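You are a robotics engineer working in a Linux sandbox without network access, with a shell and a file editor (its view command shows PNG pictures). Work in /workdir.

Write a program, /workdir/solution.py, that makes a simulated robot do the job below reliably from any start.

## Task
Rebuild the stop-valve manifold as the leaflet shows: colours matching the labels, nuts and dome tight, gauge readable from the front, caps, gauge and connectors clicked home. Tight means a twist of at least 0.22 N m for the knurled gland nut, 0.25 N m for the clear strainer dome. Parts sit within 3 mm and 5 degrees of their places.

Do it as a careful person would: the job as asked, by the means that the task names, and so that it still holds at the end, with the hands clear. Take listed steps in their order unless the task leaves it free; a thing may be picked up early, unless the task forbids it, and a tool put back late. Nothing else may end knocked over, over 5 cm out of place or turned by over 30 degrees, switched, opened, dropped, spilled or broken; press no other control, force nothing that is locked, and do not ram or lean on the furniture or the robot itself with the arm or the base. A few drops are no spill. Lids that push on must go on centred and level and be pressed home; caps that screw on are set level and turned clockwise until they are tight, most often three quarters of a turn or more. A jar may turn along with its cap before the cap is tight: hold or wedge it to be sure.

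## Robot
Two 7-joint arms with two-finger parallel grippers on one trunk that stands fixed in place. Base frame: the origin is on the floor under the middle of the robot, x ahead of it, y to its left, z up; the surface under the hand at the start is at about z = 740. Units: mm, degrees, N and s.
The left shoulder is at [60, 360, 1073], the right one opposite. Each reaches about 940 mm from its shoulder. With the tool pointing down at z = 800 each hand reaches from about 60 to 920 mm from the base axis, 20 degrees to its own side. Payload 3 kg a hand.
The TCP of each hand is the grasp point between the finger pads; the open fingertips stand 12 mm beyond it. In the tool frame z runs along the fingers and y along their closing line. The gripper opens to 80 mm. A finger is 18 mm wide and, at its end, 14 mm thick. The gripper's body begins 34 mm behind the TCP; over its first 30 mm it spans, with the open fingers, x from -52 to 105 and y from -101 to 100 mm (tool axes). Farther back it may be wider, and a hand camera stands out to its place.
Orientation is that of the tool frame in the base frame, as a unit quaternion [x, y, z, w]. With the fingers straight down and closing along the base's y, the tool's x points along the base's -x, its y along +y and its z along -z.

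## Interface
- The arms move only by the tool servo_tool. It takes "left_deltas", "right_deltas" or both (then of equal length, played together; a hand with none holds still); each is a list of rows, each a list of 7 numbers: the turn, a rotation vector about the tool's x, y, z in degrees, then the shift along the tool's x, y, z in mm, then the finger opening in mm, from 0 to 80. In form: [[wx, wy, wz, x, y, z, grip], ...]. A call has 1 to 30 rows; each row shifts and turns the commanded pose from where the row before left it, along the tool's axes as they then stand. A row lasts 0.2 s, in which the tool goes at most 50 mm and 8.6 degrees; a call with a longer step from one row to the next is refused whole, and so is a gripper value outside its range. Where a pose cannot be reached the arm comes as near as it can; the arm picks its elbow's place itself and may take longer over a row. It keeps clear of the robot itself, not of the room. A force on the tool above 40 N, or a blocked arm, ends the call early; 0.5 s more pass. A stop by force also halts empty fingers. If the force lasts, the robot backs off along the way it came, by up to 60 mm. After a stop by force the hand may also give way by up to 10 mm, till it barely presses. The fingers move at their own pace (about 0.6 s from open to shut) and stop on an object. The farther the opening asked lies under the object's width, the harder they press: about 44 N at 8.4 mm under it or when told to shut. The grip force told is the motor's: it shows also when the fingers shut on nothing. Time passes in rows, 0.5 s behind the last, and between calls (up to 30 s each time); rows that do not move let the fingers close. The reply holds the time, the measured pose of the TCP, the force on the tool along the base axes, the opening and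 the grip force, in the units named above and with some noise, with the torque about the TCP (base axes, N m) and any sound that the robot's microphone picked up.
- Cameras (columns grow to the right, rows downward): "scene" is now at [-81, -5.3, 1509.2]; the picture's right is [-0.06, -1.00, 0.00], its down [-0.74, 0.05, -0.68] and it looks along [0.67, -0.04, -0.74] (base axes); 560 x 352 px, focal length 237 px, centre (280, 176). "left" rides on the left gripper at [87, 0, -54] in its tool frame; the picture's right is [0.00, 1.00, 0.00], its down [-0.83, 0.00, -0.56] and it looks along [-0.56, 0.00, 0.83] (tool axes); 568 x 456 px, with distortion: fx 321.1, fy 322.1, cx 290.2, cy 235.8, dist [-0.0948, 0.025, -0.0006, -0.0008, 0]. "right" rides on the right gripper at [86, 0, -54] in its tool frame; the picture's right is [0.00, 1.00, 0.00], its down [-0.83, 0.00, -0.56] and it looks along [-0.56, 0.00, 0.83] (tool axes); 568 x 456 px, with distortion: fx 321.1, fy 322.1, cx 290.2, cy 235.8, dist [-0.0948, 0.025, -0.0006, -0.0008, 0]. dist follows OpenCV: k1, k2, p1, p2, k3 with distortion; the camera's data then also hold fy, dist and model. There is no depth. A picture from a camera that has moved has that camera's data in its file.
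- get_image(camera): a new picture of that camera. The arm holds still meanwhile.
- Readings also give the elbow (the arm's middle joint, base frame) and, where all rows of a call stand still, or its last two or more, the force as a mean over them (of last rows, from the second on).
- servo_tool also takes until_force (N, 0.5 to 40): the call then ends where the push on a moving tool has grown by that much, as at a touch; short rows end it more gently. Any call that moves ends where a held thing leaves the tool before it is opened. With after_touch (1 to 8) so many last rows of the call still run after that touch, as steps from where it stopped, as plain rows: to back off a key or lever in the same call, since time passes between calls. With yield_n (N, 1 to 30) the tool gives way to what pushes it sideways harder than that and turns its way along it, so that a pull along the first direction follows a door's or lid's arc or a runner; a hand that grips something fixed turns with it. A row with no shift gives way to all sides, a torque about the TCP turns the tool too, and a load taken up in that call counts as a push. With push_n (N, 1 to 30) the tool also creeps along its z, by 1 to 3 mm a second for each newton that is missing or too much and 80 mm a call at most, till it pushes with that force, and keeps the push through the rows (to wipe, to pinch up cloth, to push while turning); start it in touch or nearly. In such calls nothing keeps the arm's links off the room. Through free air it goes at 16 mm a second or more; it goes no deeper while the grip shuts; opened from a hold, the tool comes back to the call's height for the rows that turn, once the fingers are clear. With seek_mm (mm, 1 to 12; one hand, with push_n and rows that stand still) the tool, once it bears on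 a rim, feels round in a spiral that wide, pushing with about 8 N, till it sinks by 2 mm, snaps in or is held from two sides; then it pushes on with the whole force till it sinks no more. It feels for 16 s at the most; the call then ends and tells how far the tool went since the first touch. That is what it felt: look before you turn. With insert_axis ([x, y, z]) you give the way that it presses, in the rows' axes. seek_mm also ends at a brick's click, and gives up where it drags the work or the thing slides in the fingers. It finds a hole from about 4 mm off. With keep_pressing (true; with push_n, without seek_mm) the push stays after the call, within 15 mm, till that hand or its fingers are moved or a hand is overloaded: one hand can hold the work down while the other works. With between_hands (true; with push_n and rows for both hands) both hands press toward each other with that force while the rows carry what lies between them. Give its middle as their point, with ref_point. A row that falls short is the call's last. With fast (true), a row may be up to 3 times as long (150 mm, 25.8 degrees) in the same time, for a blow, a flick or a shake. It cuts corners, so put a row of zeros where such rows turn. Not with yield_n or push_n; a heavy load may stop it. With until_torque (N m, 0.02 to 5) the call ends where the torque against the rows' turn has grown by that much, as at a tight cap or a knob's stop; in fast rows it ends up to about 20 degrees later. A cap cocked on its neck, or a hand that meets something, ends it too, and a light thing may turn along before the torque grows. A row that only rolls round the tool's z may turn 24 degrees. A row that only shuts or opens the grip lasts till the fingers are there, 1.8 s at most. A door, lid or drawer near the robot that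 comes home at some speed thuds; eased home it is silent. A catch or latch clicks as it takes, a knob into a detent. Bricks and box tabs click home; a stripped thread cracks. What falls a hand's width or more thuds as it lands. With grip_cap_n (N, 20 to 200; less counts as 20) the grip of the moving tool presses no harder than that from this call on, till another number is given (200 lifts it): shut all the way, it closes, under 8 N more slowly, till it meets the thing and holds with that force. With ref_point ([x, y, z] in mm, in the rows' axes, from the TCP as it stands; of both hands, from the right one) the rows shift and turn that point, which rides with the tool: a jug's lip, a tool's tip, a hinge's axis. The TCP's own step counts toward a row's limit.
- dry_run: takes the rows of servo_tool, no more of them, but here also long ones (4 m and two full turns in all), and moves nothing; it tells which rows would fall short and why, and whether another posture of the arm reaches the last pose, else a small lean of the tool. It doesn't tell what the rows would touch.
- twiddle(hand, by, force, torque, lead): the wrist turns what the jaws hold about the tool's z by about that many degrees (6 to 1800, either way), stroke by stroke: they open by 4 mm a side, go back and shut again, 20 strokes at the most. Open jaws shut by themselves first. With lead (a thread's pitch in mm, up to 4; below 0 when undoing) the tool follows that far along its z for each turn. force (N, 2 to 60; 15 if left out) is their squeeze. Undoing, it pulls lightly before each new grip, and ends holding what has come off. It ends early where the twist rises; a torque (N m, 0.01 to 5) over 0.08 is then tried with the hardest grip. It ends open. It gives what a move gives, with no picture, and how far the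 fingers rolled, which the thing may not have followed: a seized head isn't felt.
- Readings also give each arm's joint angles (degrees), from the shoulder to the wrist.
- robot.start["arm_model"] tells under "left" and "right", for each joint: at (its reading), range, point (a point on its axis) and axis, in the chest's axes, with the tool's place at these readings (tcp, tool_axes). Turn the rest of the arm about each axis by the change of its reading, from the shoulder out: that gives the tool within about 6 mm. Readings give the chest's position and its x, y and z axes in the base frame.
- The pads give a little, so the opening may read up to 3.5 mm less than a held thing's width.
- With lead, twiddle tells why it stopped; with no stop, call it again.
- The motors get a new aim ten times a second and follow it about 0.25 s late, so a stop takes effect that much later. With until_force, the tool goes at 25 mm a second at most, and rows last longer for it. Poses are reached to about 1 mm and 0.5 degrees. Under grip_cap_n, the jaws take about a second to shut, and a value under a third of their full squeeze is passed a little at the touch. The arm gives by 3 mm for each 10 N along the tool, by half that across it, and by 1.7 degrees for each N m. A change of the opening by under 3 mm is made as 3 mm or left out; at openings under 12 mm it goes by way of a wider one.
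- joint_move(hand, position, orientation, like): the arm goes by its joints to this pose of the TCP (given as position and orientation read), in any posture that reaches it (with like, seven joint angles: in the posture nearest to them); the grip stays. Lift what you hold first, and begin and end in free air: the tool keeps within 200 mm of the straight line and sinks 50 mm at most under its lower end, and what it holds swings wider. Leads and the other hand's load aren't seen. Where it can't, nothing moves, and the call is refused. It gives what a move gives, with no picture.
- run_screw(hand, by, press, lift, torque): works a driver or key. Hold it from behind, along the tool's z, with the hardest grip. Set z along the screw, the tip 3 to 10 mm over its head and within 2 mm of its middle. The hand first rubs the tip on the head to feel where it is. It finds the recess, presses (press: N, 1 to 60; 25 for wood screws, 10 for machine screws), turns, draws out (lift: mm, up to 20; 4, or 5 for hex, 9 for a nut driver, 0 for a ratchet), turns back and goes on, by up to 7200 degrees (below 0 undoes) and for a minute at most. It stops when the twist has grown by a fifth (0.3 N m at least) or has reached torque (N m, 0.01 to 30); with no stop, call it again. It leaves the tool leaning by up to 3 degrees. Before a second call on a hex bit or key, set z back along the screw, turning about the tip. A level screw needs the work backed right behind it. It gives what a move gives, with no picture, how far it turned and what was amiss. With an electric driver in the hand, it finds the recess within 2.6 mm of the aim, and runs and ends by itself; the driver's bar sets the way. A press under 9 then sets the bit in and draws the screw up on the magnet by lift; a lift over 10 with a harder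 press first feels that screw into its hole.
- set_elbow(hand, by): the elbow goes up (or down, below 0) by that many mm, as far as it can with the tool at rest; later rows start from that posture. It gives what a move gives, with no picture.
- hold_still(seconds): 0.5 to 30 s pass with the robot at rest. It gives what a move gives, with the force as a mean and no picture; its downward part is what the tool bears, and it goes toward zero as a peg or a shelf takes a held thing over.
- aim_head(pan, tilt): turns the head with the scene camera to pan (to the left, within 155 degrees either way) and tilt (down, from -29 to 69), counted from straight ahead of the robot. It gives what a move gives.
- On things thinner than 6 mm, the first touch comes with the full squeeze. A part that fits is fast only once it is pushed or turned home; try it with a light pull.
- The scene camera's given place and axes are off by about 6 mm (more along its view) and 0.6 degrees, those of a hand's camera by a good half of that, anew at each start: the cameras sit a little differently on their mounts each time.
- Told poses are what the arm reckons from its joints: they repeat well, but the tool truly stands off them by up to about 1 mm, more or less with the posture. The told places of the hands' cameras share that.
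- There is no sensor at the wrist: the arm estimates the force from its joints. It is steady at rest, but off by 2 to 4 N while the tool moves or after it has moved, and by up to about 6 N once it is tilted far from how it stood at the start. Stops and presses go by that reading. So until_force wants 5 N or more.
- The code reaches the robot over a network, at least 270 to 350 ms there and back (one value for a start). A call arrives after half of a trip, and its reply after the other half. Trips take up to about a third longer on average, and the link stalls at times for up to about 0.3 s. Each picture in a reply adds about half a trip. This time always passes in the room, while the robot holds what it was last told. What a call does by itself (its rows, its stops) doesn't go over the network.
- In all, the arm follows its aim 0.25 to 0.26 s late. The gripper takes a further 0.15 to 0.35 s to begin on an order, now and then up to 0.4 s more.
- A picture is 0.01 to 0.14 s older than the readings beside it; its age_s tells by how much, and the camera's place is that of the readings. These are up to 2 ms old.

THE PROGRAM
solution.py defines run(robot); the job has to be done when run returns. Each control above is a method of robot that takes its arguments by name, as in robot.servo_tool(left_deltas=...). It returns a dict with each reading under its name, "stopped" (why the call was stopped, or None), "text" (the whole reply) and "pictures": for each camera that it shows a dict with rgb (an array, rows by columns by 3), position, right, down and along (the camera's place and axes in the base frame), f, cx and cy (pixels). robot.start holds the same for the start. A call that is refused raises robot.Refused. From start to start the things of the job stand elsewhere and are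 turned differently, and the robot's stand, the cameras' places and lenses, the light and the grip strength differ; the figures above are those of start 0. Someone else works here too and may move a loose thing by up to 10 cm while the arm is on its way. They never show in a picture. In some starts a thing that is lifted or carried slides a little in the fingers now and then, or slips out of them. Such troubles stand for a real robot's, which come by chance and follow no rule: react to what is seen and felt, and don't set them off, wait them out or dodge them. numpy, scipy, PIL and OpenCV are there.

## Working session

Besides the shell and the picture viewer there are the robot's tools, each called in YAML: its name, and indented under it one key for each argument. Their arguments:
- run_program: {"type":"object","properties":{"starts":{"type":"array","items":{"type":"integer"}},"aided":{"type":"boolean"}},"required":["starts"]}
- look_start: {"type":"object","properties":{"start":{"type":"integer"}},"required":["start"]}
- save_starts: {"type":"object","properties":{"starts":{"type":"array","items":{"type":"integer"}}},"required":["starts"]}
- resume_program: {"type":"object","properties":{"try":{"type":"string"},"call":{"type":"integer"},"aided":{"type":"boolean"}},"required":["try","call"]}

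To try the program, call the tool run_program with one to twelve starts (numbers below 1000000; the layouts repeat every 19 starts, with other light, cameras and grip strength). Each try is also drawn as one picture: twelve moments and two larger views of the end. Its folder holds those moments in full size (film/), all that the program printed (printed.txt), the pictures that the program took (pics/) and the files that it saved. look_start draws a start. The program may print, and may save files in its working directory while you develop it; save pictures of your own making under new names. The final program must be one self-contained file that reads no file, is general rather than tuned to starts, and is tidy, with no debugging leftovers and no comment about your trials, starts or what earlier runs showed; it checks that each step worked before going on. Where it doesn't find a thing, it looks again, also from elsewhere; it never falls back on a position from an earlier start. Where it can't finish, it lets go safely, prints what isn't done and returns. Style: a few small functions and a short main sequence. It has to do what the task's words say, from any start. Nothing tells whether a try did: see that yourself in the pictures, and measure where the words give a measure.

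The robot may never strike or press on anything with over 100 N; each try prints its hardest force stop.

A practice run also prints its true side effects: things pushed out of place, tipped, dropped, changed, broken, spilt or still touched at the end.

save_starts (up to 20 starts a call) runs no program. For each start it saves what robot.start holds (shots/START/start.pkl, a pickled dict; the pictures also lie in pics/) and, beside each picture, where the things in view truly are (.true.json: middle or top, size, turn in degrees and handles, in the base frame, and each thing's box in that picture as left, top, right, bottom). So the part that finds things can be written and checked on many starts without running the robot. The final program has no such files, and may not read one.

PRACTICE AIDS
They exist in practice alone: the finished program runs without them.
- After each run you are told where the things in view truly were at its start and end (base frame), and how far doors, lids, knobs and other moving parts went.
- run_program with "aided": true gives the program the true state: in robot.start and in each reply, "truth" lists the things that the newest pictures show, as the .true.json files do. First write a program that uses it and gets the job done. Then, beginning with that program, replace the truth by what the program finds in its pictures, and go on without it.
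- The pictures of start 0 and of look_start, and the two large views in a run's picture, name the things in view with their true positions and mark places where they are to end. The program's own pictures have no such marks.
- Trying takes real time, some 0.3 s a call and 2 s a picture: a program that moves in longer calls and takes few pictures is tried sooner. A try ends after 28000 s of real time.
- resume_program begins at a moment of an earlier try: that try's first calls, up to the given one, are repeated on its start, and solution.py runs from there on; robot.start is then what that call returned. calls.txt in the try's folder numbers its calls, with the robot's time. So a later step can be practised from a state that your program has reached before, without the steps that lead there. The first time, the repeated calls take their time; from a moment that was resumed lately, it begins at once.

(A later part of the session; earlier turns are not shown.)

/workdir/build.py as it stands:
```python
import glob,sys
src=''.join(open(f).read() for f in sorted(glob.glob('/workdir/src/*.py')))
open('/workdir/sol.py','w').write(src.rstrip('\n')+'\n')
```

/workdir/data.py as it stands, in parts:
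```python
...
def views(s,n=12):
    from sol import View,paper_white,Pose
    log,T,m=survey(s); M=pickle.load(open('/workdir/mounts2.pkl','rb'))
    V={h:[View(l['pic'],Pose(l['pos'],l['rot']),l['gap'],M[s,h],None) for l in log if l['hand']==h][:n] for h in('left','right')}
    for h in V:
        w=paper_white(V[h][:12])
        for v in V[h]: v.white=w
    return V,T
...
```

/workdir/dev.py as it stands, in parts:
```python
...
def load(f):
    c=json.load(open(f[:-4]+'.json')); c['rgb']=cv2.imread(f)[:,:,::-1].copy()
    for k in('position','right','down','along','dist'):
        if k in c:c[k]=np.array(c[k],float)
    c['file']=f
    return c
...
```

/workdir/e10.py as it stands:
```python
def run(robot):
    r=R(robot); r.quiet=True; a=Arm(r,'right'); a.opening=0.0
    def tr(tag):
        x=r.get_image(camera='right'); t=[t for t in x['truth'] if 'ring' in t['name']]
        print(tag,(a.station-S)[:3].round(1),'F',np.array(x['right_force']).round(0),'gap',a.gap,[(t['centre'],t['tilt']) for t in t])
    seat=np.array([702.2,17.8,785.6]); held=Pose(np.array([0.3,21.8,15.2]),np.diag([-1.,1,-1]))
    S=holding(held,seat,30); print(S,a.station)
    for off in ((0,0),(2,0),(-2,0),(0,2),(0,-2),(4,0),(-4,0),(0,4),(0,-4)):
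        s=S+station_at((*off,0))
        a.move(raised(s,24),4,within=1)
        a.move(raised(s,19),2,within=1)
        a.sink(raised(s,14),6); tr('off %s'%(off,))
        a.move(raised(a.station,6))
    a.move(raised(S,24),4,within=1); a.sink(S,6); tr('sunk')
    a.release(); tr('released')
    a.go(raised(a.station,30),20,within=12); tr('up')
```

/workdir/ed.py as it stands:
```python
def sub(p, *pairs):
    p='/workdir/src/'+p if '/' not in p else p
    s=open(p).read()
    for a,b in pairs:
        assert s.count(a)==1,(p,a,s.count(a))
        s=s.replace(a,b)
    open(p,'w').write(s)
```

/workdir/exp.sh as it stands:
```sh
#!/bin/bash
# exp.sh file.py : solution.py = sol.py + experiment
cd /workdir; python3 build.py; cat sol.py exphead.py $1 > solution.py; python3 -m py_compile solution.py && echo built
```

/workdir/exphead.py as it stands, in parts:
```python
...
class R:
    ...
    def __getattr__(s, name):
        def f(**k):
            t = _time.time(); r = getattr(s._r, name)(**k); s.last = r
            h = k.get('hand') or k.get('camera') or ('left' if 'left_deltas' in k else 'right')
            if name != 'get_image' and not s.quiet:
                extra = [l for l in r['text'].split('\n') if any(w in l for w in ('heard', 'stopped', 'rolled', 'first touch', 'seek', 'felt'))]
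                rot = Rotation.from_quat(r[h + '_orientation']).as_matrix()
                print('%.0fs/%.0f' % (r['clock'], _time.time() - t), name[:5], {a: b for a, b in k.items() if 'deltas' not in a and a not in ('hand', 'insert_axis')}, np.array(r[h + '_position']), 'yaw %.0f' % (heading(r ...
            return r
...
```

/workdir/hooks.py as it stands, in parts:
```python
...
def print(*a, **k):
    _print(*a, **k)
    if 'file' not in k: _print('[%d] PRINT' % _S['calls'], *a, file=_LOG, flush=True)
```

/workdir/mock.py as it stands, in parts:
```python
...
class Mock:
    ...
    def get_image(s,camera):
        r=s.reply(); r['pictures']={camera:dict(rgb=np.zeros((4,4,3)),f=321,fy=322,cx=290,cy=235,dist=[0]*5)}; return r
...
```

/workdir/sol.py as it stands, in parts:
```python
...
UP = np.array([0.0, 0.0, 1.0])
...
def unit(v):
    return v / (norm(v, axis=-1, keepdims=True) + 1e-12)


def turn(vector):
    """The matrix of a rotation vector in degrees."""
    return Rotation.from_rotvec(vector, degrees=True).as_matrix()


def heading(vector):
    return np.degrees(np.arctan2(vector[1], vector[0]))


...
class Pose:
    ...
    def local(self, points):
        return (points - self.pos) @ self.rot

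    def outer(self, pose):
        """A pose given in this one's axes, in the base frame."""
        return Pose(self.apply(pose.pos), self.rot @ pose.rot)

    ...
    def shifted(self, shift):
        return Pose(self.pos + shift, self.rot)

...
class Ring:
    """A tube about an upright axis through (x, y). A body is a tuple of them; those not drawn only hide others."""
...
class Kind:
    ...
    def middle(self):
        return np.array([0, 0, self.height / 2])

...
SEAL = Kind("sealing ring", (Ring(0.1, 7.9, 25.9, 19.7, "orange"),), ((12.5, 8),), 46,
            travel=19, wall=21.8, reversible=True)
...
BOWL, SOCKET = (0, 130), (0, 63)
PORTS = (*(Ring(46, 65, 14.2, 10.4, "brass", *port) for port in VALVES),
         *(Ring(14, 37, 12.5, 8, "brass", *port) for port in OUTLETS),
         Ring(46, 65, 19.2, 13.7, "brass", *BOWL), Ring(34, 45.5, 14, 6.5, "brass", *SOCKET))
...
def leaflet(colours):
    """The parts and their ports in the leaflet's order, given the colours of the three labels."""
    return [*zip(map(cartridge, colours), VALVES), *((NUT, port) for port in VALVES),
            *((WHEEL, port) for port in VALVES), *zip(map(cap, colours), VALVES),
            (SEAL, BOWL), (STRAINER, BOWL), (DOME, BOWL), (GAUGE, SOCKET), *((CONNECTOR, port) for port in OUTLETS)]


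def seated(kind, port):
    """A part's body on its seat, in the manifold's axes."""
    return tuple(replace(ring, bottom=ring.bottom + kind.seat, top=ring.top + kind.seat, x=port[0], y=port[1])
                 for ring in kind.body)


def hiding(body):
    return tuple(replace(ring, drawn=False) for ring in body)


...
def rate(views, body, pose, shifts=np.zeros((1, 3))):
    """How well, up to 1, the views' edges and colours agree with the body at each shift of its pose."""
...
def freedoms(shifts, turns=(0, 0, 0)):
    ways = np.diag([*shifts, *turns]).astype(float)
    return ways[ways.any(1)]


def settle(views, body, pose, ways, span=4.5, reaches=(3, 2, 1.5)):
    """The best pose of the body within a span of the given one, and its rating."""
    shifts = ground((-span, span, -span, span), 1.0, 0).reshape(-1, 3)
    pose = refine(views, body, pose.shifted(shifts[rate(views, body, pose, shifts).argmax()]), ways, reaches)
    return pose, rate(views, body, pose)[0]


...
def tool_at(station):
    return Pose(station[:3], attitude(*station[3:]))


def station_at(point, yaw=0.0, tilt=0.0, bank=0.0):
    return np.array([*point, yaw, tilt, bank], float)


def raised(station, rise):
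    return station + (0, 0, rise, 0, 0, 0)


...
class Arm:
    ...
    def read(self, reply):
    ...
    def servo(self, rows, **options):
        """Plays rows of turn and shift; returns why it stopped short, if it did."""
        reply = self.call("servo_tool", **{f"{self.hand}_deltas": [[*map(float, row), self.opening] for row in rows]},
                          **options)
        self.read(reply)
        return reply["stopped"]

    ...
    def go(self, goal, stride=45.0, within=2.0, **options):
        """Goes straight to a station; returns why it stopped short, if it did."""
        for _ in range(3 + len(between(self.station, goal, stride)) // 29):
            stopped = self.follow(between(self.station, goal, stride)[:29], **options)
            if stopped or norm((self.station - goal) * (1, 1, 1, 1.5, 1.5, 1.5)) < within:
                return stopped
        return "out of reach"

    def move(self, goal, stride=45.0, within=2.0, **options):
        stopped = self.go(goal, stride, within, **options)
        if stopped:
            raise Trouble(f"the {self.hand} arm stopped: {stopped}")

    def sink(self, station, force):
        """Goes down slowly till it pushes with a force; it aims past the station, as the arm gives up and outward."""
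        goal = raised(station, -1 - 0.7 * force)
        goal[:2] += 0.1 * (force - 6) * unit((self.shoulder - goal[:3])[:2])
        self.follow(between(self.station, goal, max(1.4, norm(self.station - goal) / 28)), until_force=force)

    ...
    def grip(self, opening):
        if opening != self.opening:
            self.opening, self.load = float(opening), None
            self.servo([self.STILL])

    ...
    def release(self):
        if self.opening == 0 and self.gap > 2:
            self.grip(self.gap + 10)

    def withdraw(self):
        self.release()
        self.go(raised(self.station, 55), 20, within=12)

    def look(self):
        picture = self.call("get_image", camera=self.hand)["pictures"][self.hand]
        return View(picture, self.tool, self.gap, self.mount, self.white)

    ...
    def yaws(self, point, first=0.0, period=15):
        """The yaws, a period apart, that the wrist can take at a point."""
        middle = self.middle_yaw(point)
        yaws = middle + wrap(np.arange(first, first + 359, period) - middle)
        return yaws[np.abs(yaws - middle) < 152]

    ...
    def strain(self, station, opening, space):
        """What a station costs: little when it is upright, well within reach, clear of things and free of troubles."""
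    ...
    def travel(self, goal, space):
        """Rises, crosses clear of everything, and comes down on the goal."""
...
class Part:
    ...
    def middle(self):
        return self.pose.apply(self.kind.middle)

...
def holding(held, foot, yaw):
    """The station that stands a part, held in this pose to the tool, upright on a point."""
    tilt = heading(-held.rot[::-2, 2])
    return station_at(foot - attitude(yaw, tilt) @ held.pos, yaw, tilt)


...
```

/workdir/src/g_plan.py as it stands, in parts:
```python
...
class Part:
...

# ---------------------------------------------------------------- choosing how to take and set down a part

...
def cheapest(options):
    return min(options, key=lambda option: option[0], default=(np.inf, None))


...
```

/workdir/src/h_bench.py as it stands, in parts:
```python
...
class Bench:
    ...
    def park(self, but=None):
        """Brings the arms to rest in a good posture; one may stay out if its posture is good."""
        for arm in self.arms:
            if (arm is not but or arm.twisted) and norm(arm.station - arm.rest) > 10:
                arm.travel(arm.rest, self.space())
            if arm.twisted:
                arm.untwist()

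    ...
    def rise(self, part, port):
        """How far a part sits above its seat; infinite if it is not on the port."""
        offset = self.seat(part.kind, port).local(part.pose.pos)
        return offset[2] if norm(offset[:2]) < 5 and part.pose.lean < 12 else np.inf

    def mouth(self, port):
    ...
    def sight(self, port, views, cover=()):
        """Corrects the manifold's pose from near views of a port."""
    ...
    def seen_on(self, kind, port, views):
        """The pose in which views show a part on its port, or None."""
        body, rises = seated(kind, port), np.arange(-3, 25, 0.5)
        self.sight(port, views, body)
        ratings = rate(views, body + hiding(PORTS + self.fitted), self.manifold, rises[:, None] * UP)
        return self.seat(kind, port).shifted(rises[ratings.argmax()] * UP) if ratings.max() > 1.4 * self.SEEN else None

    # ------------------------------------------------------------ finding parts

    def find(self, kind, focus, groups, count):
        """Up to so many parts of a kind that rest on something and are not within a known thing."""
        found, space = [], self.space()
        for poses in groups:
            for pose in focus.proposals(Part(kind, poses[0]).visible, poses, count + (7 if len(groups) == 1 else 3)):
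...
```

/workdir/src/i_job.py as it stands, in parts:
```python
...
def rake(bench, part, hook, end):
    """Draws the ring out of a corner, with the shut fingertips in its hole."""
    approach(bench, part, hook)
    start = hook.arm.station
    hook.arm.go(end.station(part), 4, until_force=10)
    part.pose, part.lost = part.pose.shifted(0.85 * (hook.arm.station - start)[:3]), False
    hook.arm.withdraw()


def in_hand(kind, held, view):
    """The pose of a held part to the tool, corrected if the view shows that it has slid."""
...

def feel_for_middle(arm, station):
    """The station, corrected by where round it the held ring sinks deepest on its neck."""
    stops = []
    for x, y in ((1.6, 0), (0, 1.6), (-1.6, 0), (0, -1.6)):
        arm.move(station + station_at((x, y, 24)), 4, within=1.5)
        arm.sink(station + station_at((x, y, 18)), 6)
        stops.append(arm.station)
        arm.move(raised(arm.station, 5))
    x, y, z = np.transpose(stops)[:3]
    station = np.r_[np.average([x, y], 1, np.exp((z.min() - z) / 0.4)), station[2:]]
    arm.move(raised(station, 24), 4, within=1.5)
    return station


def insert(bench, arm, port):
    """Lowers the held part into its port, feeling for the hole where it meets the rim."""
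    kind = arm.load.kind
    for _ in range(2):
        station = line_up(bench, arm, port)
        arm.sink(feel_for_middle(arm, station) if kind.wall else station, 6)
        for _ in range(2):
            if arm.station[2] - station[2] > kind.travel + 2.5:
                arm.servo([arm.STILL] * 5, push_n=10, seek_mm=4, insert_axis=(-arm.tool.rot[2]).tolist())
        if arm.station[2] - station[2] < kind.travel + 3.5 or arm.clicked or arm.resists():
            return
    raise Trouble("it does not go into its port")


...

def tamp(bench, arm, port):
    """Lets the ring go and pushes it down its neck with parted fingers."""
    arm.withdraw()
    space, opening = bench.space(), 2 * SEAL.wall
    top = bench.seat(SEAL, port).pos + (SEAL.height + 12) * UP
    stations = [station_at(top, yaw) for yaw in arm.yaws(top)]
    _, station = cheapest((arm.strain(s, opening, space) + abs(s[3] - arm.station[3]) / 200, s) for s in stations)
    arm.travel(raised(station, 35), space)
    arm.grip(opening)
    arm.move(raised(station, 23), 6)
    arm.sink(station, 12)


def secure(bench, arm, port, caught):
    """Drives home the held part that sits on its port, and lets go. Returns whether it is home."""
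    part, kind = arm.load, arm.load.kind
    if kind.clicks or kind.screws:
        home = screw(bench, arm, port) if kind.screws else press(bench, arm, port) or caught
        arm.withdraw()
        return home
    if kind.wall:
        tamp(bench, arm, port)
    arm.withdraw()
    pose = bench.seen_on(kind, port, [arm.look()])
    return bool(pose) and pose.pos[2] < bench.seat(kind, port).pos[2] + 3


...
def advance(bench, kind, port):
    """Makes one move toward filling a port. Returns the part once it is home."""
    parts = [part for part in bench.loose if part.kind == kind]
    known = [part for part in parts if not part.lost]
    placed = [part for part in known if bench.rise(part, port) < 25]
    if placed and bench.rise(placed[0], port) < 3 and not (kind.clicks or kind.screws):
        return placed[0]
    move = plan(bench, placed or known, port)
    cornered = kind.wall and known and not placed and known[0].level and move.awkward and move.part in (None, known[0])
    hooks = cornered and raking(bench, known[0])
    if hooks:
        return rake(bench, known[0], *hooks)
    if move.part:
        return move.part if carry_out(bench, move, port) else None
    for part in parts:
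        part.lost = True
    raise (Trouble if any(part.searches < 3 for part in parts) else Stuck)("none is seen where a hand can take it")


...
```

resume_program:
  try: "032_start18"
  call: 490
  aided: true

```text
start 18: the program crashed; ended at 1058 s after 5 calls; force stops 0; side effects: manifold seal is still touched; picture: runs/033_start18/film.png
truly, at the start (base frame, mm): red valve cartridge middle [845.0, -21.0, 767.0], turned 38.0 degrees; black handwheel middle [829.0, -398.0, 746.0], turned -110.0 degrees; blue valve cartridge middle [472.0, 25.0, 767.0], turned -144.0 degrees; black handwheel middle [439.0, -286.0, 746.0], turned 106.0 degrees; green valve cartridge middle [568.0, 4.0, 767.0], turned -76.0 degrees; black handwheel middle [722.0, -385.0, 746.0], turned 167.0 degrees; orange sealing ring middle [924.0, -364.0, 744.0], turned 173.0 degrees; gauze strainer middle [855.0, 40.0, 768.0], turned 13.0 degrees; knurled gland nut middle [570.0, 105.0, 747.0], turned -171.0 degrees; red index cap middle [519.0, -65.0, 747.0], turned -78.0 degrees; white hose connector middle [791.0, -118.0, 771.0], turned -92.0 degrees; knurled gland nut middle [630.0, 100.0, 747.0], turned -88.0 degrees; blue index cap middle [513.0, -149.0, 747.0], turned -150.0 degrees; white hose connector middle [789.0, -168.0, 771.0], turned -92.0 degrees; knurled gland nut middle [714.0, 127.0, 747.0], turned -103.0 degrees; green index cap middle [566.0, -71.0, 747.0], turned -64.0 degrees
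truly, at the end (base frame, mm): red valve cartridge middle [700.0, -112.0, 813.0], turned 21.0 degrees; black handwheel middle [699.0, -244.0, 826.0], turned -51.0 degrees; black handwheel middle [699.0, -178.0, 826.0], turned 138.0 degrees; green valve cartridge middle [699.0, -244.0, 813.0], turned -90.0 degrees; black handwheel middle [700.0, -113.0, 826.0], turned 134.0 degrees; orange sealing ring middle [702.0, 18.0, 808.0], turned -149.0 degrees; gauze strainer middle [855.0, 40.0, 768.0], turned 13.0 degrees; knurled gland nut middle [700.0, -112.0, 803.0], turned -150.0 degrees; white hose connector middle [791.0, -118.0, 771.0], turned -92.0 degrees; knurled gland nut middle [699.0, -178.0, 803.0], turned -127.0 degrees; white hose connector middle [789.0, -168.0, 771.0], turned -92.0 degrees; knurled gland nut middle [698.0, -244.0, 803.0], turned -150.0 degrees; green index cap middle [699.0, -244.0, 839.0], turned -59.0 degrees; clear strainer dome middle [820.0, 123.0, 767.0], turned -75.0 degrees; pressure gauge middle [786.0, -283.0, 768.0], turned -92.0 degrees; brass manifold middle [670.0, -112.0, 773.0], turned -91.0 degrees
[713.36  -0.93 800.8   30.    -0.     0.  ] [712.9   -0.7  848.8   30.6   -0.33  -0.09]
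Traceback (most recent call last):
  File "solution.py", line 1624, in run
    a.sink(raised(s,14),6); tr('off %s'%(off,))
                            ~~^^^^^^^^^^^^^^^^^
  File "solution.py", line 1617, in tr
    print(tag,(a.station-S)[:3].round(1),'F',np.array(x['right_force']).round(0),'gap',a.gap,[(t['centre'],t['tilt']) for t in t])
                                                      ~^^^^^^^^^^^^^^^
KeyError: 'right_force'
```

```bash
cd /workdir && sed -i "s/'F',np.array(x\['right_force'\]).round(0),/'F',np.array(r.F).round(0),/; s/15.2\])/16.2])/" e10.py && sed -i "s/r = getattr(s._r, name)(\*\*k); s.last = r/r = getattr(s._r, name)(**k); s.last = r; s.F = r.get('right_force', getattr(s, '__dict__').get('F'))/" exphead.py && ./exp.sh e10.py
```

```text
built
```

resume_program:
  try: "032_start18"
  call: 490
  aided: true

```text
start 18: the program crashed; ended at 1101 s after 37 calls; force stops 0; side effects: manifold seal is still touched; picture: runs/034_start18/film.png
truly, at the start (base frame, mm): red valve cartridge middle [845.0, -21.0, 767.0], turned 38.0 degrees; black handwheel middle [829.0, -398.0, 746.0], turned -110.0 degrees; blue valve cartridge middle [472.0, 25.0, 767.0], turned -144.0 degrees; black handwheel middle [439.0, -286.0, 746.0], turned 106.0 degrees; green valve cartridge middle [568.0, 4.0, 767.0], turned -76.0 degrees; black handwheel middle [722.0, -385.0, 746.0], turned 167.0 degrees; orange sealing ring middle [924.0, -364.0, 744.0], turned 173.0 degrees; gauze strainer middle [855.0, 40.0, 768.0], turned 13.0 degrees; knurled gland nut middle [570.0, 105.0, 747.0], turned -171.0 degrees; red index cap middle [519.0, -65.0, 747.0], turned -78.0 degrees; white hose connector middle [791.0, -118.0, 771.0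], turned -92.0 degrees; knurled gland nut middle [630.0, 100.0, 747.0], turned -88.0 degrees; blue index cap middle [513.0, -149.0, 747.0], turned -150.0 degrees; white hose connector middle [789.0, -168.0, 771.0], turned -92.0 degrees; knurled gland nut middle [714.0, 127.0, 747.0], turned -103.0 degrees; green index cap middle [566.0, -71.0, 747.0], turned -64.0 degrees
truly, at the end (base frame, mm): black handwheel middle [699.0, -244.0, 826.0], turned -51.0 degrees; black handwheel middle [699.0, -178.0, 826.0], turned 138.0 degrees; black handwheel middle [700.0, -113.0, 826.0], turned 134.0 degrees; orange sealing ring middle [699.0, 18.0, 811.0], turned -149.0 degrees; gauze strainer middle [855.0, 40.0, 768.0], turned 13.0 degrees; knurled gland nut middle [700.0, -112.0, 803.0], turned -150.0 degrees; white hose connector middle [791.0, -118.0, 771.0], turned -92.0 degrees; knurled gland nut middle [699.0, -178.0, 803.0], turned -127.0 degrees; knurled gland nut middle [698.0, -244.0, 803.0], turned -150.0 degrees; clear strainer dome middle [820.0, 123.0, 767.0], turned -75.0 degrees; pressure gauge middle [786.0, -283.0, 768.0], turned -92.0 degrees; brass manifold middle [670.0, -112.0, 773.0], turned -91.0 degrees; drilled block middle [790.0, -128.0, 750.0], turned -92.0 degrees; parsley marker middle [710.0, 240.0, 779.0], turned -90.0 degrees; chives marker middle [640.0, 240.0, 779.0], turned -90.0 degrees; basil marker middle [780.0, 240.0, 779.0], turned -90.0 degrees
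[713.36  -0.93 801.8   30.    -0.     0.  ] [713.    -0.8  848.9   30.6   -0.33  -0.09]
off (0, 0) [ 0.   0.4 17.8] F [-1.  0.  1.] gap 7.0 [([702.0, 18.0, 808.0], 1)]
off (2, 0) [ 2.1  0.2 18.1] F [-0. -0.  0.] gap 7.0 [([704.0, 18.0, 809.0], 4)]
off (-2, 0) [-1.1  0.  16.7] F [-1.  1.  1.] gap 7.0 [([701.0, 18.0, 808.0], 4)]
off (0, 2) [ 0.3  2.2 18.8] F [-0. -0. -0.] gap 7.0 [([703.0, 20.0, 809.0], 4)]
off (0, -2) [ 0.  -1.5 16.9] F [1. 1. 0.] gap 7.0 [([702.0, 16.0, 808.0], 4)]
off (4, 0) [ 4.1  0.3 18.1] F [-0.  0.  1.] gap 7.0 [([706.0, 18.0, 809.0], 4)]
Traceback (most recent call last):
  File "solution.py", line 1623, in run
    a.move(raised(s,19),2,within=1)
    ~~~~~~^^^^^^^^^^^^^^^^^^^^^^^^^
  File "solution.py", line 809, in move
    raise Trouble(f"the {self.hand} arm stopped: {stopped}")
<run_path>.Trouble: the right arm stopped: out of reach
```

```bash
cd /workdir && cat >> exphead.py <<'E'
def variant():
    n = int(open('/workdir/variant.txt').read()); open('/workdir/variant.txt', 'w').write(str(n + 1)); print('variant', n); return n
E
echo 0 > variant.txt
cat > e10.py <<'E'
def run(robot):
    r=R(robot); r.quiet=True; a=Arm(r,'right'); a.opening=0.0; n=variant()
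    def tr(tag):
        x=r.get_image(camera='right'); t=[t for t in x['truth'] if 'ring' in t['name']]
        print(tag,(a.station-S)[:3].round(1),'F',np.array(r.F).round(0),'gap',a.gap,[(t['centre'],t['tilt']) for t in t])
    seat=np.array([702.2,17.8,785.6]); held=Pose(np.array([0.3,21.8,16.2]),np.diag([-1.,1,-1]))
    S=holding(held,seat,30)
    a.move(raised(S,24),4,within=1)
    if n==0:
        a.sink(S,6); tr('sunk')
    if n==1:
        for f in (6,12,18): a.sink(raised(S,10),f); tr('sunk %d'%f)
        r.quiet=False; a.servo([a.STILL]*5,push_n=14,seek_mm=3); r.quiet=True; tr('seek'); print(r.last['text'][-600:])
    a.release(); tr('released')
    a.go(raised(a.station,30),20,within=12); tr('up')
    top=station_at(seat+(0,0,19.9),0)
    a.move(raised(top,35)); a.grip(43.6); S=top
    for h in (23,19,17,15,12,8):
        a.go(raised(top,h),1.4,until_force=12); tr('tamp %d'%h)
E
./exp.sh e10.py; grep -h "first touch" runs/024_start{3,7,13,11}/log.txt | grep "gap 7\|gap 6" | cut -c60-330
```

```text
built
4.3 818.2] F [-0.7 -0.5  1.8] gap 7.0 the right tool went since the first touch: [-1.4, 0.4, -0.2] | stopped in row 5 (right hand): it sank and bears again, or is held from two sides; the commanded pose is now the measured one
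9.3 819.6] F [ 0.5 -1.4  0.9] gap 7.0 the right tool went since the first touch: [0.2, 1.6, 0.7] | stopped in row 5 (right hand): it sank and bears again, or is held from two sides; the commanded pose is now the measured one
9.4 818.5] F [ 0.  -0.3 -0.2] gap 7.2 the right tool went since the first touch: [1.3, 1.2, 0.1] | stopped in row 5 (right hand): it sank and bears again, or is held from two sides; the commanded pose is now the measured one
6.8 818.1] F [ 2.  -1.2  0.5] gap 7.2 the right tool went since the first touch: [-4.8, -2.4, -0.2] | stopped in row 5 (right hand): it sank and bears again, or is held from two sides; the commanded pose is now the measured one
0.8 818.8] F [-0.8  0.1  4.6] gap 6.8 the right tool went since the first touch: [2.2, 2.2, 0.1] | stopped in row 5 (right hand): it sank and bears again, or is held from two sides; the commanded pose is now the measured one
```

resume_program:
  try: "032_start18"
  call: 490
  aided: true

```text
start 18: the program ran to its end; ended at 1082 s after 24 calls; force stops 1, the hardest at 42 N; side effects: manifold seal is still touched; picture: runs/035_start18/film.png
truly, at the start (base frame, mm): red valve cartridge middle [845.0, -21.0, 767.0], turned 38.0 degrees; black handwheel middle [829.0, -398.0, 746.0], turned -110.0 degrees; blue valve cartridge middle [472.0, 25.0, 767.0], turned -144.0 degrees; black handwheel middle [439.0, -286.0, 746.0], turned 106.0 degrees; green valve cartridge middle [568.0, 4.0, 767.0], turned -76.0 degrees; black handwheel middle [722.0, -385.0, 746.0], turned 167.0 degrees; orange sealing ring middle [924.0, -364.0, 744.0], turned 173.0 degrees; gauze strainer middle [855.0, 40.0, 768.0], turned 13.0 degrees; knurled gland nut middle [570.0, 105.0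, 747.0], turned -171.0 degrees; red index cap middle [519.0, -65.0, 747.0], turned -78.0 degrees; white hose connector middle [791.0, -118.0, 771.0], turned -92.0 degrees; knurled gland nut middle [630.0, 100.0, 747.0], turned -88.0 degrees; blue index cap middle [513.0, -149.0, 747.0], turned -150.0 degrees; white hose connector middle [789.0, -168.0, 771.0], turned -92.0 degrees; knurled gland nut middle [714.0, 127.0, 747.0], turned -103.0 degrees; green index cap middle [566.0, -71.0, 747.0], turned -64.0 degrees
truly, at the end (base frame, mm): black handwheel middle [699.0, -178.0, 826.0], turned 138.0 degrees; black handwheel middle [700.0, -113.0, 826.0], turned 134.0 degrees; orange sealing ring middle [702.0, 18.0, 803.0], turned -145.0 degrees; gauze strainer middle [855.0, 40.0, 768.0], turned 13.0 degrees; knurled gland nut middle [700.0, -112.0, 803.0], turned -150.0 degrees; white hose connector middle [791.0, -118.0, 771.0], turned -92.0 degrees; knurled gland nut middle [699.0, -178.0, 803.0], turned -127.0 degrees; white hose connector middle [789.0, -168.0, 771.0], turned -92.0 degrees; knurled gland nut middle [698.0, -244.0, 803.0], turned -150.0 degrees; clear strainer dome middle [820.0, 123.0, 767.0], turned -75.0 degrees; brass manifold middle [670.0, -112.0, 773.0], turned -91.0 degrees; drilled block middle [790.0, -128.0, 750.0], turned -92.0 degrees; parsley marker middle [710.0, 240.0, 779.0], turned -90.0 degrees; chives marker middle [640.0, 240.0, 779.0], turned -90.0 degrees; basil marker middle [780.0, 240.0, 779.0], turned -90.0 degrees; chives seedling middle [555.0, 257.0, 797.0], turned -90.0 degrees
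variant 0
sunk [ 0.2  0.  18.3] F [-2.  0.  1.] gap 7.0 [([703.0, 18.0, 809.0], 1)]
released [ 0.2  0.  18.3] F [-2.  1.  0.] gap 17.2 [([703.0, 18.0, 804.0], 18)]
up [ 0.1 -0.1 48.1] F [ 0.  0. -1.] gap 17.2 [([703.0, 18.0, 804.0], 18)]
tamp 23 [-0.1 -0.1 22.9] F [-0. -0.  0.] gap 44.0 [([703.0, 18.0, 804.0], 18)]
tamp 19 [-0.1 -0.1 19.9] F [-0. -1.  1.] gap 44.0 [([703.0, 18.0, 804.0], 18)]
tamp 17 [-0.3 -0.6 17.3] F [-2. -2.  3.] gap 44.2 [([703.0, 18.0, 803.0], 18)]
tamp 15 [ 0.3 -0.6 16.7] F [-5. -6.  8.] gap 44.9 [([703.0, 18.0, 803.0], 18)]
tamp 12 [ 0.9 -0.6 15.6] F [-10. -13.  28.] gap 45.3 [([703.0, 18.0, 802.0], 18)]
tamp 8 [ 1.5 -0.5 15.6] F [-3. -1.  4.] gap 44.0 [([702.0, 18.0, 802.0], 18)]
```

resume_program:
  try: "032_start18"
  call: 490
  aided: true

```text
start 18: the program ran to its end; ended at 1099 s after 27 calls; force stops 0; side effects: none; picture: runs/036_start18/film.png
truly, at the start (base frame, mm): red valve cartridge middle [845.0, -21.0, 767.0], turned 38.0 degrees; black handwheel middle [829.0, -398.0, 746.0], turned -110.0 degrees; blue valve cartridge middle [472.0, 25.0, 767.0], turned -144.0 degrees; black handwheel middle [439.0, -286.0, 746.0], turned 106.0 degrees; green valve cartridge middle [568.0, 4.0, 767.0], turned -76.0 degrees; black handwheel middle [722.0, -385.0, 746.0], turned 167.0 degrees; orange sealing ring middle [924.0, -364.0, 744.0], turned 173.0 degrees; gauze strainer middle [855.0, 40.0, 768.0], turned 13.0 degrees; knurled gland nut middle [570.0, 105.0, 747.0], turned -171.0 degrees; red index cap middle [519.0, -65.0, 747.0], turned -78.0 degrees; white hose connector middle [791.0, -118.0, 771.0], turned -92.0 degrees; knurled gland nut middle [630.0, 100.0, 747.0], turned -88.0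 degrees; blue index cap middle [513.0, -149.0, 747.0], turned -150.0 degrees; white hose connector middle [789.0, -168.0, 771.0], turned -92.0 degrees; knurled gland nut middle [714.0, 127.0, 747.0], turned -103.0 degrees; green index cap middle [566.0, -71.0, 747.0], turned -64.0 degrees
truly, at the end (base frame, mm): black handwheel middle [699.0, -178.0, 826.0], turned 138.0 degrees; black handwheel middle [700.0, -113.0, 826.0], turned 134.0 degrees; orange sealing ring middle [700.0, 17.0, 790.0], turned -149.0 degrees; gauze strainer middle [855.0, 40.0, 768.0], turned 13.0 degrees; knurled gland nut middle [700.0, -112.0, 803.0], turned -150.0 degrees; white hose connector middle [791.0, -118.0, 771.0], turned -92.0 degrees; knurled gland nut middle [699.0, -178.0, 803.0], turned -127.0 degrees; white hose connector middle [789.0, -168.0, 771.0], turned -92.0 degrees; clear strainer dome middle [820.0, 123.0, 767.0], turned -75.0 degrees; brass manifold middle [670.0, -112.0, 773.0], turned -91.0 degrees; drilled block middle [790.0, -128.0, 750.0], turned -92.0 degrees; parsley marker middle [710.0, 240.0, 779.0], turned -90.0 degrees; chives marker middle [640.0, 240.0, 779.0], turned -90.0 degrees; basil marker middle [780.0, 240.0, 779.0], turned -90.0 degrees; chives seedling middle [555.0, 257.0, 797.0], turned -90.0 degrees; manifold leaflet middle [987.0, -112.0, 873.0], turned -90.0 degrees
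variant 1
sunk 6 [ 0.2  0.  18.3] F [-2.  0.  1.] gap 7.0 [([703.0, 18.0, 809.0], 1)]
sunk 12 [-0.2 -0.1 16.5] F [-1.  1.  2.] gap 7.0 [([702.0, 18.0, 807.0], 2)]
sunk 18 [-0.2 -0.1 16.6] F [-1.  1. -1.] gap 7.0 [([702.0, 18.0, 807.0], 2)]
1077s/17 servo {'push_n': 14, 'seek_mm': 3} [711.2  -1.6 818.5] yaw 29 F [ 0.5 -0.1  0.4] Tz -0.07 gap 7.0 31.9 the right tool went since the first touch: [-2.1, -0.9, -0.1] | stopped in row 5 (right hand): it sank and bears again, or is held
seek [-2.2 -0.7 16.7] F [ 0. -0.  0.] gap 7.0 [([701.0, 18.0, 807.0], 2)]
taken
released [-2.  -0.9 16.6] F [ 0. -0.  0.] gap 17.2 [([700.0, 17.0, 790.0], 0)]
up [-1.4 -0.7 45.8] F [-0. -0. -1.] gap 17.2 [([700.0, 17.0, 790.0], 0)]
tamp 23 [-0.1 -0.3 22.1] F [0. 0. 0.] gap 44.0 [([700.0, 17.0, 790.0], 0)]
tamp 19 [ 0.  -0.2 19.7] F [ 0.  0. -1.] gap 44.0 [([700.0, 17.0, 790.0], 0)]
tamp 17 [-0.2 -0.1 17.3] F [-0. -0. -1.] gap 44.0 [([700.0, 17.0, 790.0], 0)]
tamp 15 [-0.3  0.7 14.9] F [-0.  0.  1.] gap 44.0 [([700.0, 17.0, 790.0], 0)]
tamp 12 [ 0.9 -0.4 11.3] F [-2. -0. -0.] gap 44.0 [([700.0, 17.0, 790.0], 0)]
tamp 8 [-0.7  0.4  8.3] F [-0. -1. -2.] gap 44.0 [([700.0, 17.0, 790.0], 0)]
```

```bash
cd /workdir && ls runs/032_start18/*.pkl && python3 - <<'E'
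from ed import sub
s=open('src/i_job.py').read()
a=s.index('def feel_for_middle'); b=s.index('def insert')
s=s[:a]+s[b:]
s=s.replace("arm.sink(feel_for_middle(arm, station) if kind.wall else station, 6)","arm.sink(station, 6)")
a=s.index('def tamp'); b=s.index('def secure')
s=s[:a]+'''def coax(bench, part, port):
    """Presses level the ring that hangs on its neck's rim, slides it off the rim and pushes it down."""
    space, seat, opening = bench.space(), bench.seat(SEAL, port), 2 * SEAL.wall
    top = (seat.pos + (SEAL.height + 12) * UP)
    way = unit((-part.pose.rot[:, 2] if part.pose.lean > 6 else seat.pos - part.middle) * (1, 1, 0))
    options = [(arm, station_at(top, yaw)) for arm in bench.arms for yaw in arm.yaws(top)]
    _, (arm, station) = cheapest((arm.strain(station, opening, space) + 12 * abs(tool_at(station).rot[:, 0] @ way),
                                  (arm, station)) for arm, station in options)
    bench.park(arm)
    part.lost = True
    arm.travel(raised(station, 35), space)
    arm.grip(opening)
    arm.move(raised(station, 25), 6)
    arm.sink(station, 6)
    arm.servo([np.r_[0, 0, 0, 0.4 * way @ arm.tool.rot]] * 12, push_n=6)
    arm.sink(station, 10)
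    arm.withdraw()
    inspect(bench, arm, part, port)


def inspect(bench, arm, part, port):
    """Looks where a part that was let go on its port has come to rest."""
    pose = bench.seen_on(part.kind, port, [arm.look()])
    if pose:
        part.pose, part.lost = pose, False


'''+s[b:]
s=s.replace('''    if kind.wall:
        tamp(bench, arm, port)
    arm.withdraw()
    pose = bench.seen_on(kind, port, [arm.look()])
    return bool(pose) and pose.pos[2] < bench.seat(kind, port).pos[2] + 3
''','''    arm.withdraw()
    inspect(bench, arm, part, port)
    return False
''')
s=s.replace('''        return placed[0]
    move =''','''        return placed[0]
    if placed and kind.wall:
        return coax(bench, placed[0], port)
    move =''')
open('src/i_job.py','w').write(s)
sub('h_bench.py',('''        offset = self.seat(part.kind, port).local(part.pose.pos)
        return offset[2] if norm(offset[:2]) < 5 and part.pose.lean < 12 else np.inf''','''        offset = self.seat(part.kind, port).local(part.pose.pos)
        reach, lean = (8, 45) if part.kind.wall else (5, 12)
        return offset[2] if norm(offset[:2]) < reach and part.pose.lean < lean else np.inf'''),
('''        body, rises = seated(kind, port), np.arange(-3, 25, 0.5)
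        self.sight(port, views, body)
        ratings = rate(views, body + hiding(PORTS + self.fitted), self.manifold, rises[:, None] * UP)
        return self.seat(kind, port).shifted(rises[ratings.argmax()] * UP) if ratings.max() > 1.4 * self.SEEN else None
''','''        body, rises = seated(kind, port), np.arange(-3, 25, 0.5)
        self.sight(port, views, body)
        seat = self.seat(kind, port)
        ratings = rate(views, body + hiding(PORTS + self.fitted), self.manifold, rises[:, None] * UP)
        pose, rating = seat.shifted(rises[ratings.argmax()] * UP), ratings.max()
        if kind.wall:
            guess = max(cocked(seat), key=lambda guess: rate(views, kind.body, guess)[0])
            pose, rating = max((pose, rating), settle(views, kind.body, guess, freedoms((3, 3, 2), (8, 8, 0)), 2.5),
                               key=lambda pair: pair[1])
        return pose if rating > 1.4 * self.SEEN else None
'''))
sub('g_plan.py',('''# ---------------------------------------------------------------- choosing how''','''def cocked(seat):
    """The poses in which the ring may lie or hang on the rim of its neck."""
    return [seat.outer(Pose(turn([0, 0, yaw]) @ (shift, 0, rise), turn([0, 0, yaw]) @ turn([0, lean, 0])))
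            for lean, shift, rise in ((0, 4, 19), (17, 0.5, 13.5), (31, 2, 13.5)) for yaw in range(0, 360, 30)]


# ---------------------------------------------------------------- choosing how'''))
E
cat >> exphead.py <<'E'
import pickle as _pk
def load_bench(r, folder, name):
    b = Bench(r); L = _pk.load(open('/workdir/runs/%s/views.pkl' % folder, 'rb')); D = _pk.load(open('/workdir/runs/%s/%s' % (folder, name), 'rb'))
    kinds = {k.name: k for k, _ in leaflet(('red', 'blue', 'green'))}
    for a in b.arms:
        l = [v for v in L['views'] if v['hand'] == a.hand][-1]; a.mount, a.white = l['mount'], l['white']; a.opening = 0.0 if r.start[a.hand + '_grip_force'] > 10 else float(round(a.gap))
    b.loose = [Part(kinds[n], Pose(p, q), lost=l) for n, p, q, l in D['loose']]; b.fitted = tuple(Ring(*x) for x in D['fitted'])
    b.manifold = Pose(*D['manifold']); b.scenery = D['scenery'].astype(np.float32); b.bare = b.scenery == 0
    return b
E
ls runs/032_start18/find*
```

```text
runs/032_start18/find54.pkl
runs/032_start18/find67.pkl
runs/032_start18/views.pkl
runs/032_start18/find54.pkl
runs/032_start18/find67.pkl
```

```bash
cd /workdir && echo 0 > variant.txt
cat > e11.py <<'E'
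def run(robot):
    r=R(robot); r.quiet=True; n=variant(); b=load_bench(r,'032_start18','find67.pkl'); a=b.arms[1]
    steps=leaflet(('red','blue','green')); b.fitted=sum((seated(k,p) for k,p in steps[:12]),())
    b.loose=[p for p in b.loose if p.kind in [k for k,_ in steps[12:]]]; ring=[p for p in b.loose if p.kind==SEAL][0]
    b.manifold=Pose(np.array([702.,18.1,739.6])-turn([0,0,-0.9])@(0,130,0),turn([0,0,-0.9])); ring.lost=True
    def tr(tag):
        t=[t for t in r.last['truth'] if 'ring' in t['name']]
        print(tag,'est',ring.middle.round(1),'lean %.0f high %.0f'%(ring.pose.lean,heading(-ring.pose.rot[:,2])),ring.lost,[(t['centre'],t['tilt']) for t in t])
    held=Pose(np.array([0.3,21.8,16.2]),np.diag([-1.,1,-1]))
    off=[(0,0),(-1.5,3),(-4.5,-1),(1,-3),(4,3),(-3,-2.5)][n]
    S=holding(held,b.seat(SEAL,BOWL).pos+(*off,0),30)
    a.move(raised(S,24),4); a.sink(S,6); a.withdraw(); inspect(b,a,ring,BOWL); tr('released')
    sink=Arm.sink
    def s2(self,st,f): sink(self,st,f); print('   sink',f,(self.station-st)[:4].round(1),'yaw',round(st[3]))
    Arm.sink=s2
    for i in range(3):
        if ring.lost or b.rise(ring,BOWL)<3: break
        coax(b,ring,BOWL); tr('coaxed')
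E
./exp.sh e11.py
```

```text
built
```

resume_program:
  try: "032_start18"
  call: 490
  aided: true

```text
start 18: the program ran to its end; ended at 1059 s after 5 calls; force stops 0; side effects: none; picture: runs/037_start18/film.png
truly, at the start (base frame, mm): red valve cartridge middle [845.0, -21.0, 767.0], turned 38.0 degrees; black handwheel middle [829.0, -398.0, 746.0], turned -110.0 degrees; blue valve cartridge middle [472.0, 25.0, 767.0], turned -144.0 degrees; black handwheel middle [439.0, -286.0, 746.0], turned 106.0 degrees; green valve cartridge middle [568.0, 4.0, 767.0], turned -76.0 degrees; black handwheel middle [722.0, -385.0, 746.0], turned 167.0 degrees; orange sealing ring middle [924.0, -364.0, 744.0], turned 173.0 degrees; gauze strainer middle [855.0, 40.0, 768.0], turned 13.0 degrees; knurled gland nut middle [570.0, 105.0, 747.0], turned -171.0 degrees; red index cap middle [519.0, -65.0, 747.0], turned -78.0 degrees; white hose connector middle [791.0, -118.0, 771.0], turned -92.0 degrees; knurled gland nut middle [630.0, 100.0, 747.0], turned -88.0 degrees; blue index cap middle [513.0, -149.0, 747.0], turned -150.0 degrees; white hose connector middle [789.0, -168.0, 771.0], turned -92.0 degrees; knurled gland nut middle [714.0, 127.0, 747.0], turned -103.0 degrees; green index cap middle [566.0, -71.0, 747.0], turned -64.0 degrees
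truly, at the end (base frame, mm): black handwheel middle [699.0, -244.0, 826.0], turned -51.0 degrees; black handwheel middle [699.0, -178.0, 826.0], turned 138.0 degrees; black handwheel middle [700.0, -113.0, 826.0], turned 134.0 degrees; orange sealing ring middle [702.0, 18.0, 790.0], turned -148.0 degrees; gauze strainer middle [855.0, 40.0, 768.0], turned 13.0 degrees; knurled gland nut middle [700.0, -112.0, 803.0], turned -150.0 degrees; red index cap middle [700.0, -112.0, 839.0], turned -94.0 degrees; white hose connector middle [791.0, -118.0, 771.0], turned -92.0 degrees; knurled gland nut middle [699.0, -178.0, 803.0], turned -127.0 degrees; knurled gland nut middle [698.0, -244.0, 803.0], turned -150.0 degrees; clear strainer dome middle [820.0, 123.0, 767.0], turned -75.0 degrees; pressure gauge middle [786.0, -283.0, 768.0], turned -92.0 degrees; brass manifold middle [670.0, -112.0, 773.0], turned -91.0 degrees; drilled block middle [790.0, -128.0, 750.0], turned -92.0 degrees; parsley marker middle [710.0, 240.0, 779.0], turned -90.0 degrees; basil marker middle [780.0, 240.0, 779.0], turned -90.0 degrees
variant 0
released est [701.9  18.  789.1] lean 0 high -180 False [([702.0, 18.0, 790.0], 0)]
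```

resume_program:
  try: "032_start18"
  call: 490
  aided: true

```text
start 18: the program ran to its end; ended at 1116 s after 31 calls; force stops 0; side effects: none; picture: runs/038_start18/film.png
truly, at the start (base frame, mm): red valve cartridge middle [845.0, -21.0, 767.0], turned 38.0 degrees; black handwheel middle [829.0, -398.0, 746.0], turned -110.0 degrees; blue valve cartridge middle [472.0, 25.0, 767.0], turned -144.0 degrees; black handwheel middle [439.0, -286.0, 746.0], turned 106.0 degrees; green valve cartridge middle [568.0, 4.0, 767.0], turned -76.0 degrees; black handwheel middle [722.0, -385.0, 746.0], turned 167.0 degrees; orange sealing ring middle [924.0, -364.0, 744.0], turned 173.0 degrees; gauze strainer middle [855.0, 40.0, 768.0], turned 13.0 degrees; knurled gland nut middle [570.0, 105.0, 747.0], turned -171.0 degrees; red index cap middle [519.0, -65.0, 747.0], turned -78.0 degrees; white hose connector middle [791.0, -118.0, 771.0], turned -92.0 degrees; knurled gland nut middle [630.0, 100.0, 747.0], turned -88.0 degrees; blue index cap middle [513.0, -149.0, 747.0], turned -150.0 degrees; white hose connector middle [789.0, -168.0, 771.0], turned -92.0 degrees; knurled gland nut middle [714.0, 127.0, 747.0], turned -103.0 degrees; green index cap middle [566.0, -71.0, 747.0], turned -64.0 degrees
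truly, at the end (base frame, mm): red valve cartridge middle [699.0, -112.0, 813.0], turned 21.0 degrees; black handwheel middle [699.0, -244.0, 826.0], turned -51.0 degrees; black handwheel middle [699.0, -178.0, 826.0], turned 138.0 degrees; black handwheel middle [700.0, -113.0, 826.0], turned 134.0 degrees; orange sealing ring middle [702.0, 22.0, 803.0], turned -158.0 degrees; gauze strainer middle [855.0, 40.0, 768.0], turned 13.0 degrees; knurled gland nut middle [700.0, -112.0, 803.0], turned -150.0 degrees; red index cap middle [699.0, -112.0, 839.0], turned -94.0 degrees; white hose connector middle [791.0, -118.0, 771.0], turned -92.0 degrees; knurled gland nut middle [699.0, -178.0, 803.0], turned -127.0 degrees; blue index cap middle [699.0, -178.0, 839.0], turned -165.0 degrees; white hose connector middle [789.0, -168.0, 771.0], turned -92.0 degrees; knurled gland nut middle [698.0, -244.0, 803.0], turned -150.0 degrees; green index cap middle [699.0, -244.0, 839.0], turned -59.0 degrees; white hose connector middle [788.0, -218.0, 771.0], turned -92.0 degrees; clear strainer dome middle [820.0, 123.0, 767.0], turned -75.0 degrees
variant 1
released est [701.3  21.3 803.4] lean 28 high -75 False [([701.0, 21.0, 804.0], 28)]
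   sink 6 [ 0.6 -0.1  4.4  0.5] yaw 0
   sink 10 [ 1.9 -2.4  3.1 -0. ] yaw 0
coaxed est [701.6  22.6 803.3] lean 34 high -95 False [([702.0, 22.0, 804.0], 35)]
   sink 6 [-0.7 -0.3  3.2  0. ] yaw 0
   sink 10 [ 0.6 -3.3  2.9  0.3] yaw 0
coaxed est [701.4  22.  803.4] lean 33 high -90 False [([701.0, 22.0, 803.0], 33)]
   sink 6 [-0.3  0.5  3.2 -0.3] yaw 0
   sink 10 [ 0.2 -1.1  3.1 -0.1] yaw 0
coaxed est [701.4  22.1 803.1] lean 32 high -90 False [([702.0, 22.0, 803.0], 32)]
```

resume_program:
  try: "032_start18"
  call: 490
  aided: true

```text
start 18: the program ran to its end; ended at 1097 s after 23 calls; force stops 0; side effects: none; picture: runs/039_start18/film.png
truly, at the start (base frame, mm): red valve cartridge middle [845.0, -21.0, 767.0], turned 38.0 degrees; black handwheel middle [829.0, -398.0, 746.0], turned -110.0 degrees; blue valve cartridge middle [472.0, 25.0, 767.0], turned -144.0 degrees; black handwheel middle [439.0, -286.0, 746.0], turned 106.0 degrees; green valve cartridge middle [568.0, 4.0, 767.0], turned -76.0 degrees; black handwheel middle [722.0, -385.0, 746.0], turned 167.0 degrees; orange sealing ring middle [924.0, -364.0, 744.0], turned 173.0 degrees; gauze strainer middle [855.0, 40.0, 768.0], turned 13.0 degrees; knurled gland nut middle [570.0, 105.0, 747.0], turned -171.0 degrees; red index cap middle [519.0, -65.0, 747.0], turned -78.0 degrees; white hose connector middle [791.0, -118.0, 771.0], turned -92.0 degrees; knurled gland nut middle [630.0, 100.0, 747.0], turned -88.0 degrees; blue index cap middle [513.0, -149.0, 747.0], turned -150.0 degrees; white hose connector middle [789.0, -168.0, 771.0], turned -92.0 degrees; knurled gland nut middle [714.0, 127.0, 747.0], turned -103.0 degrees; green index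 cap middle [566.0, -71.0, 747.0], turned -64.0 degrees
truly, at the end (base frame, mm): red valve cartridge middle [700.0, -112.0, 813.0], turned 21.0 degrees; black handwheel middle [699.0, -244.0, 826.0], turned -51.0 degrees; blue valve cartridge middle [699.0, -178.0, 813.0], turned -173.0 degrees; black handwheel middle [699.0, -178.0, 826.0], turned 138.0 degrees; black handwheel middle [700.0, -113.0, 826.0], turned 134.0 degrees; orange sealing ring middle [701.0, 18.0, 790.0], turned -148.0 degrees; gauze strainer middle [855.0, 40.0, 768.0], turned 13.0 degrees; knurled gland nut middle [700.0, -112.0, 803.0], turned -150.0 degrees; red index cap middle [700.0, -112.0, 839.0], turned -94.0 degrees; white hose connector middle [791.0, -118.0, 771.0], turned -92.0 degrees; knurled gland nut middle [699.0, -178.0, 803.0], turned -127.0 degrees; blue index cap middle [699.0, -178.0, 839.0], turned -165.0 degrees; white hose connector middle [789.0, -168.0, 771.0], turned -92.0 degrees; knurled gland nut middle [698.0, -244.0, 803.0], turned -150.0 degrees; green index cap middle [699.0, -244.0, 839.0], turned -59.0 degrees; white hose connector middle [788.0, -218.0, 771.0], turned -92.0 degrees
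variant 2
released est [697.8  17.6 803. ] lean 33 high 12 False [([697.0, 17.0, 804.0], 32)]
   sink 6 [ 0.5  0.7 20.3 -0.1] yaw 0
   sink 10 [ 4.9  1.  19.2 -0.1] yaw 0
coaxed est [698.6  17.7 803.2] lean 28 high 5 False [([699.0, 17.0, 803.0], 27)]
   sink 6 [ 0.6  0.2 19.2 -0.1] yaw 0
   sink 10 [ 1.4 -0.5  0.7 -0.2] yaw 0
coaxed est [701.9  17.9 789.1] lean 0 high -180 False [([701.0, 18.0, 790.0], 0)]
```

resume_program:
  try: "032_start18"
  call: 490
  aided: true

```text
start 18: the program crashed; ended at 1082 s after 15 calls; force stops 0; side effects: none; picture: runs/040_start18/film.png
truly, at the start (base frame, mm): red valve cartridge middle [845.0, -21.0, 767.0], turned 38.0 degrees; black handwheel middle [829.0, -398.0, 746.0], turned -110.0 degrees; blue valve cartridge middle [472.0, 25.0, 767.0], turned -144.0 degrees; black handwheel middle [439.0, -286.0, 746.0], turned 106.0 degrees; green valve cartridge middle [568.0, 4.0, 767.0], turned -76.0 degrees; black handwheel middle [722.0, -385.0, 746.0], turned 167.0 degrees; orange sealing ring middle [924.0, -364.0, 744.0], turned 173.0 degrees; gauze strainer middle [855.0, 40.0, 768.0], turned 13.0 degrees; knurled gland nut middle [570.0, 105.0, 747.0], turned -171.0 degrees; red index cap middle [519.0, -65.0, 747.0], turned -78.0 degrees; white hose connector middle [791.0, -118.0, 771.0], turned -92.0 degrees; knurled gland nut middle [630.0, 100.0, 747.0], turned -88.0 degrees; blue index cap middle [513.0, -149.0, 747.0], turned -150.0 degrees; white hose connector middle [789.0, -168.0, 771.0], turned -92.0 degrees; knurled gland nut middle [714.0, 127.0, 747.0], turned -103.0 degrees; green index cap middle [566.0, -71.0, 747.0], turned -64.0 degrees
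truly, at the end (base frame, mm): red valve cartridge middle [699.0, -112.0, 813.0], turned 21.0 degrees; black handwheel middle [699.0, -244.0, 826.0], turned -51.0 degrees; blue valve cartridge middle [699.0, -178.0, 813.0], turned -173.0 degrees; black handwheel middle [699.0, -177.0, 826.0], turned 138.0 degrees; black handwheel middle [700.0, -113.0, 826.0], turned 134.0 degrees; orange sealing ring middle [702.0, 14.0, 804.0], turned -154.0 degrees; gauze strainer middle [855.0, 40.0, 768.0], turned 13.0 degrees; knurled gland nut middle [700.0, -112.0, 803.0], turned -150.0 degrees; red index cap middle [699.0, -112.0, 839.0], turned -94.0 degrees; white hose connector middle [791.0, -118.0, 771.0], turned -92.0 degrees; knurled gland nut middle [699.0, -178.0, 803.0], turned -127.0 degrees; blue index cap middle [699.0, -178.0, 839.0], turned -165.0 degrees; white hose connector middle [789.0, -168.0, 771.0], turned -92.0 degrees; knurled gland nut middle [698.0, -244.0, 803.0], turned -150.0 degrees; green index cap middle [699.0, -244.0, 839.0], turned -59.0 degrees; white hose connector middle [788.0, -218.0, 771.0], turned -92.0 degrees
variant 3
released est [703.   16.1 803.2] lean 26 high 121 False [([703.0, 16.0, 803.0], 26)]
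   sink 6 [-0.2  0.9 15.2 -0.1] yaw 0
   sink 10 [-2.1  3.1  5.8  0.1] yaw 0
Traceback (most recent call last):
  File "solution.py", line 1654, in run
    coax(b,ring,BOWL); tr('coaxed')
    ~~~~^^^^^^^^^^^^^
  File "solution.py", line 1480, in coax
    inspect(bench, arm, part, port)
    ~~~~~~~^^^^^^^^^^^^^^^^^^^^^^^^
  File "solution.py", line 1485, in inspect
    pose = bench.seen_on(part.kind, port, [arm.look()])
  File "solution.py", line 1274, in seen_on
    self.sight(port, views, body)
    ~~~~~~~~~~^^^^^^^^^^^^^^^^^^^
  File "solution.py", line 1268, in sight
    raise Trouble("the manifold is not where it was seen")
<run_path>.Trouble: the manifold is not where it was seen
```

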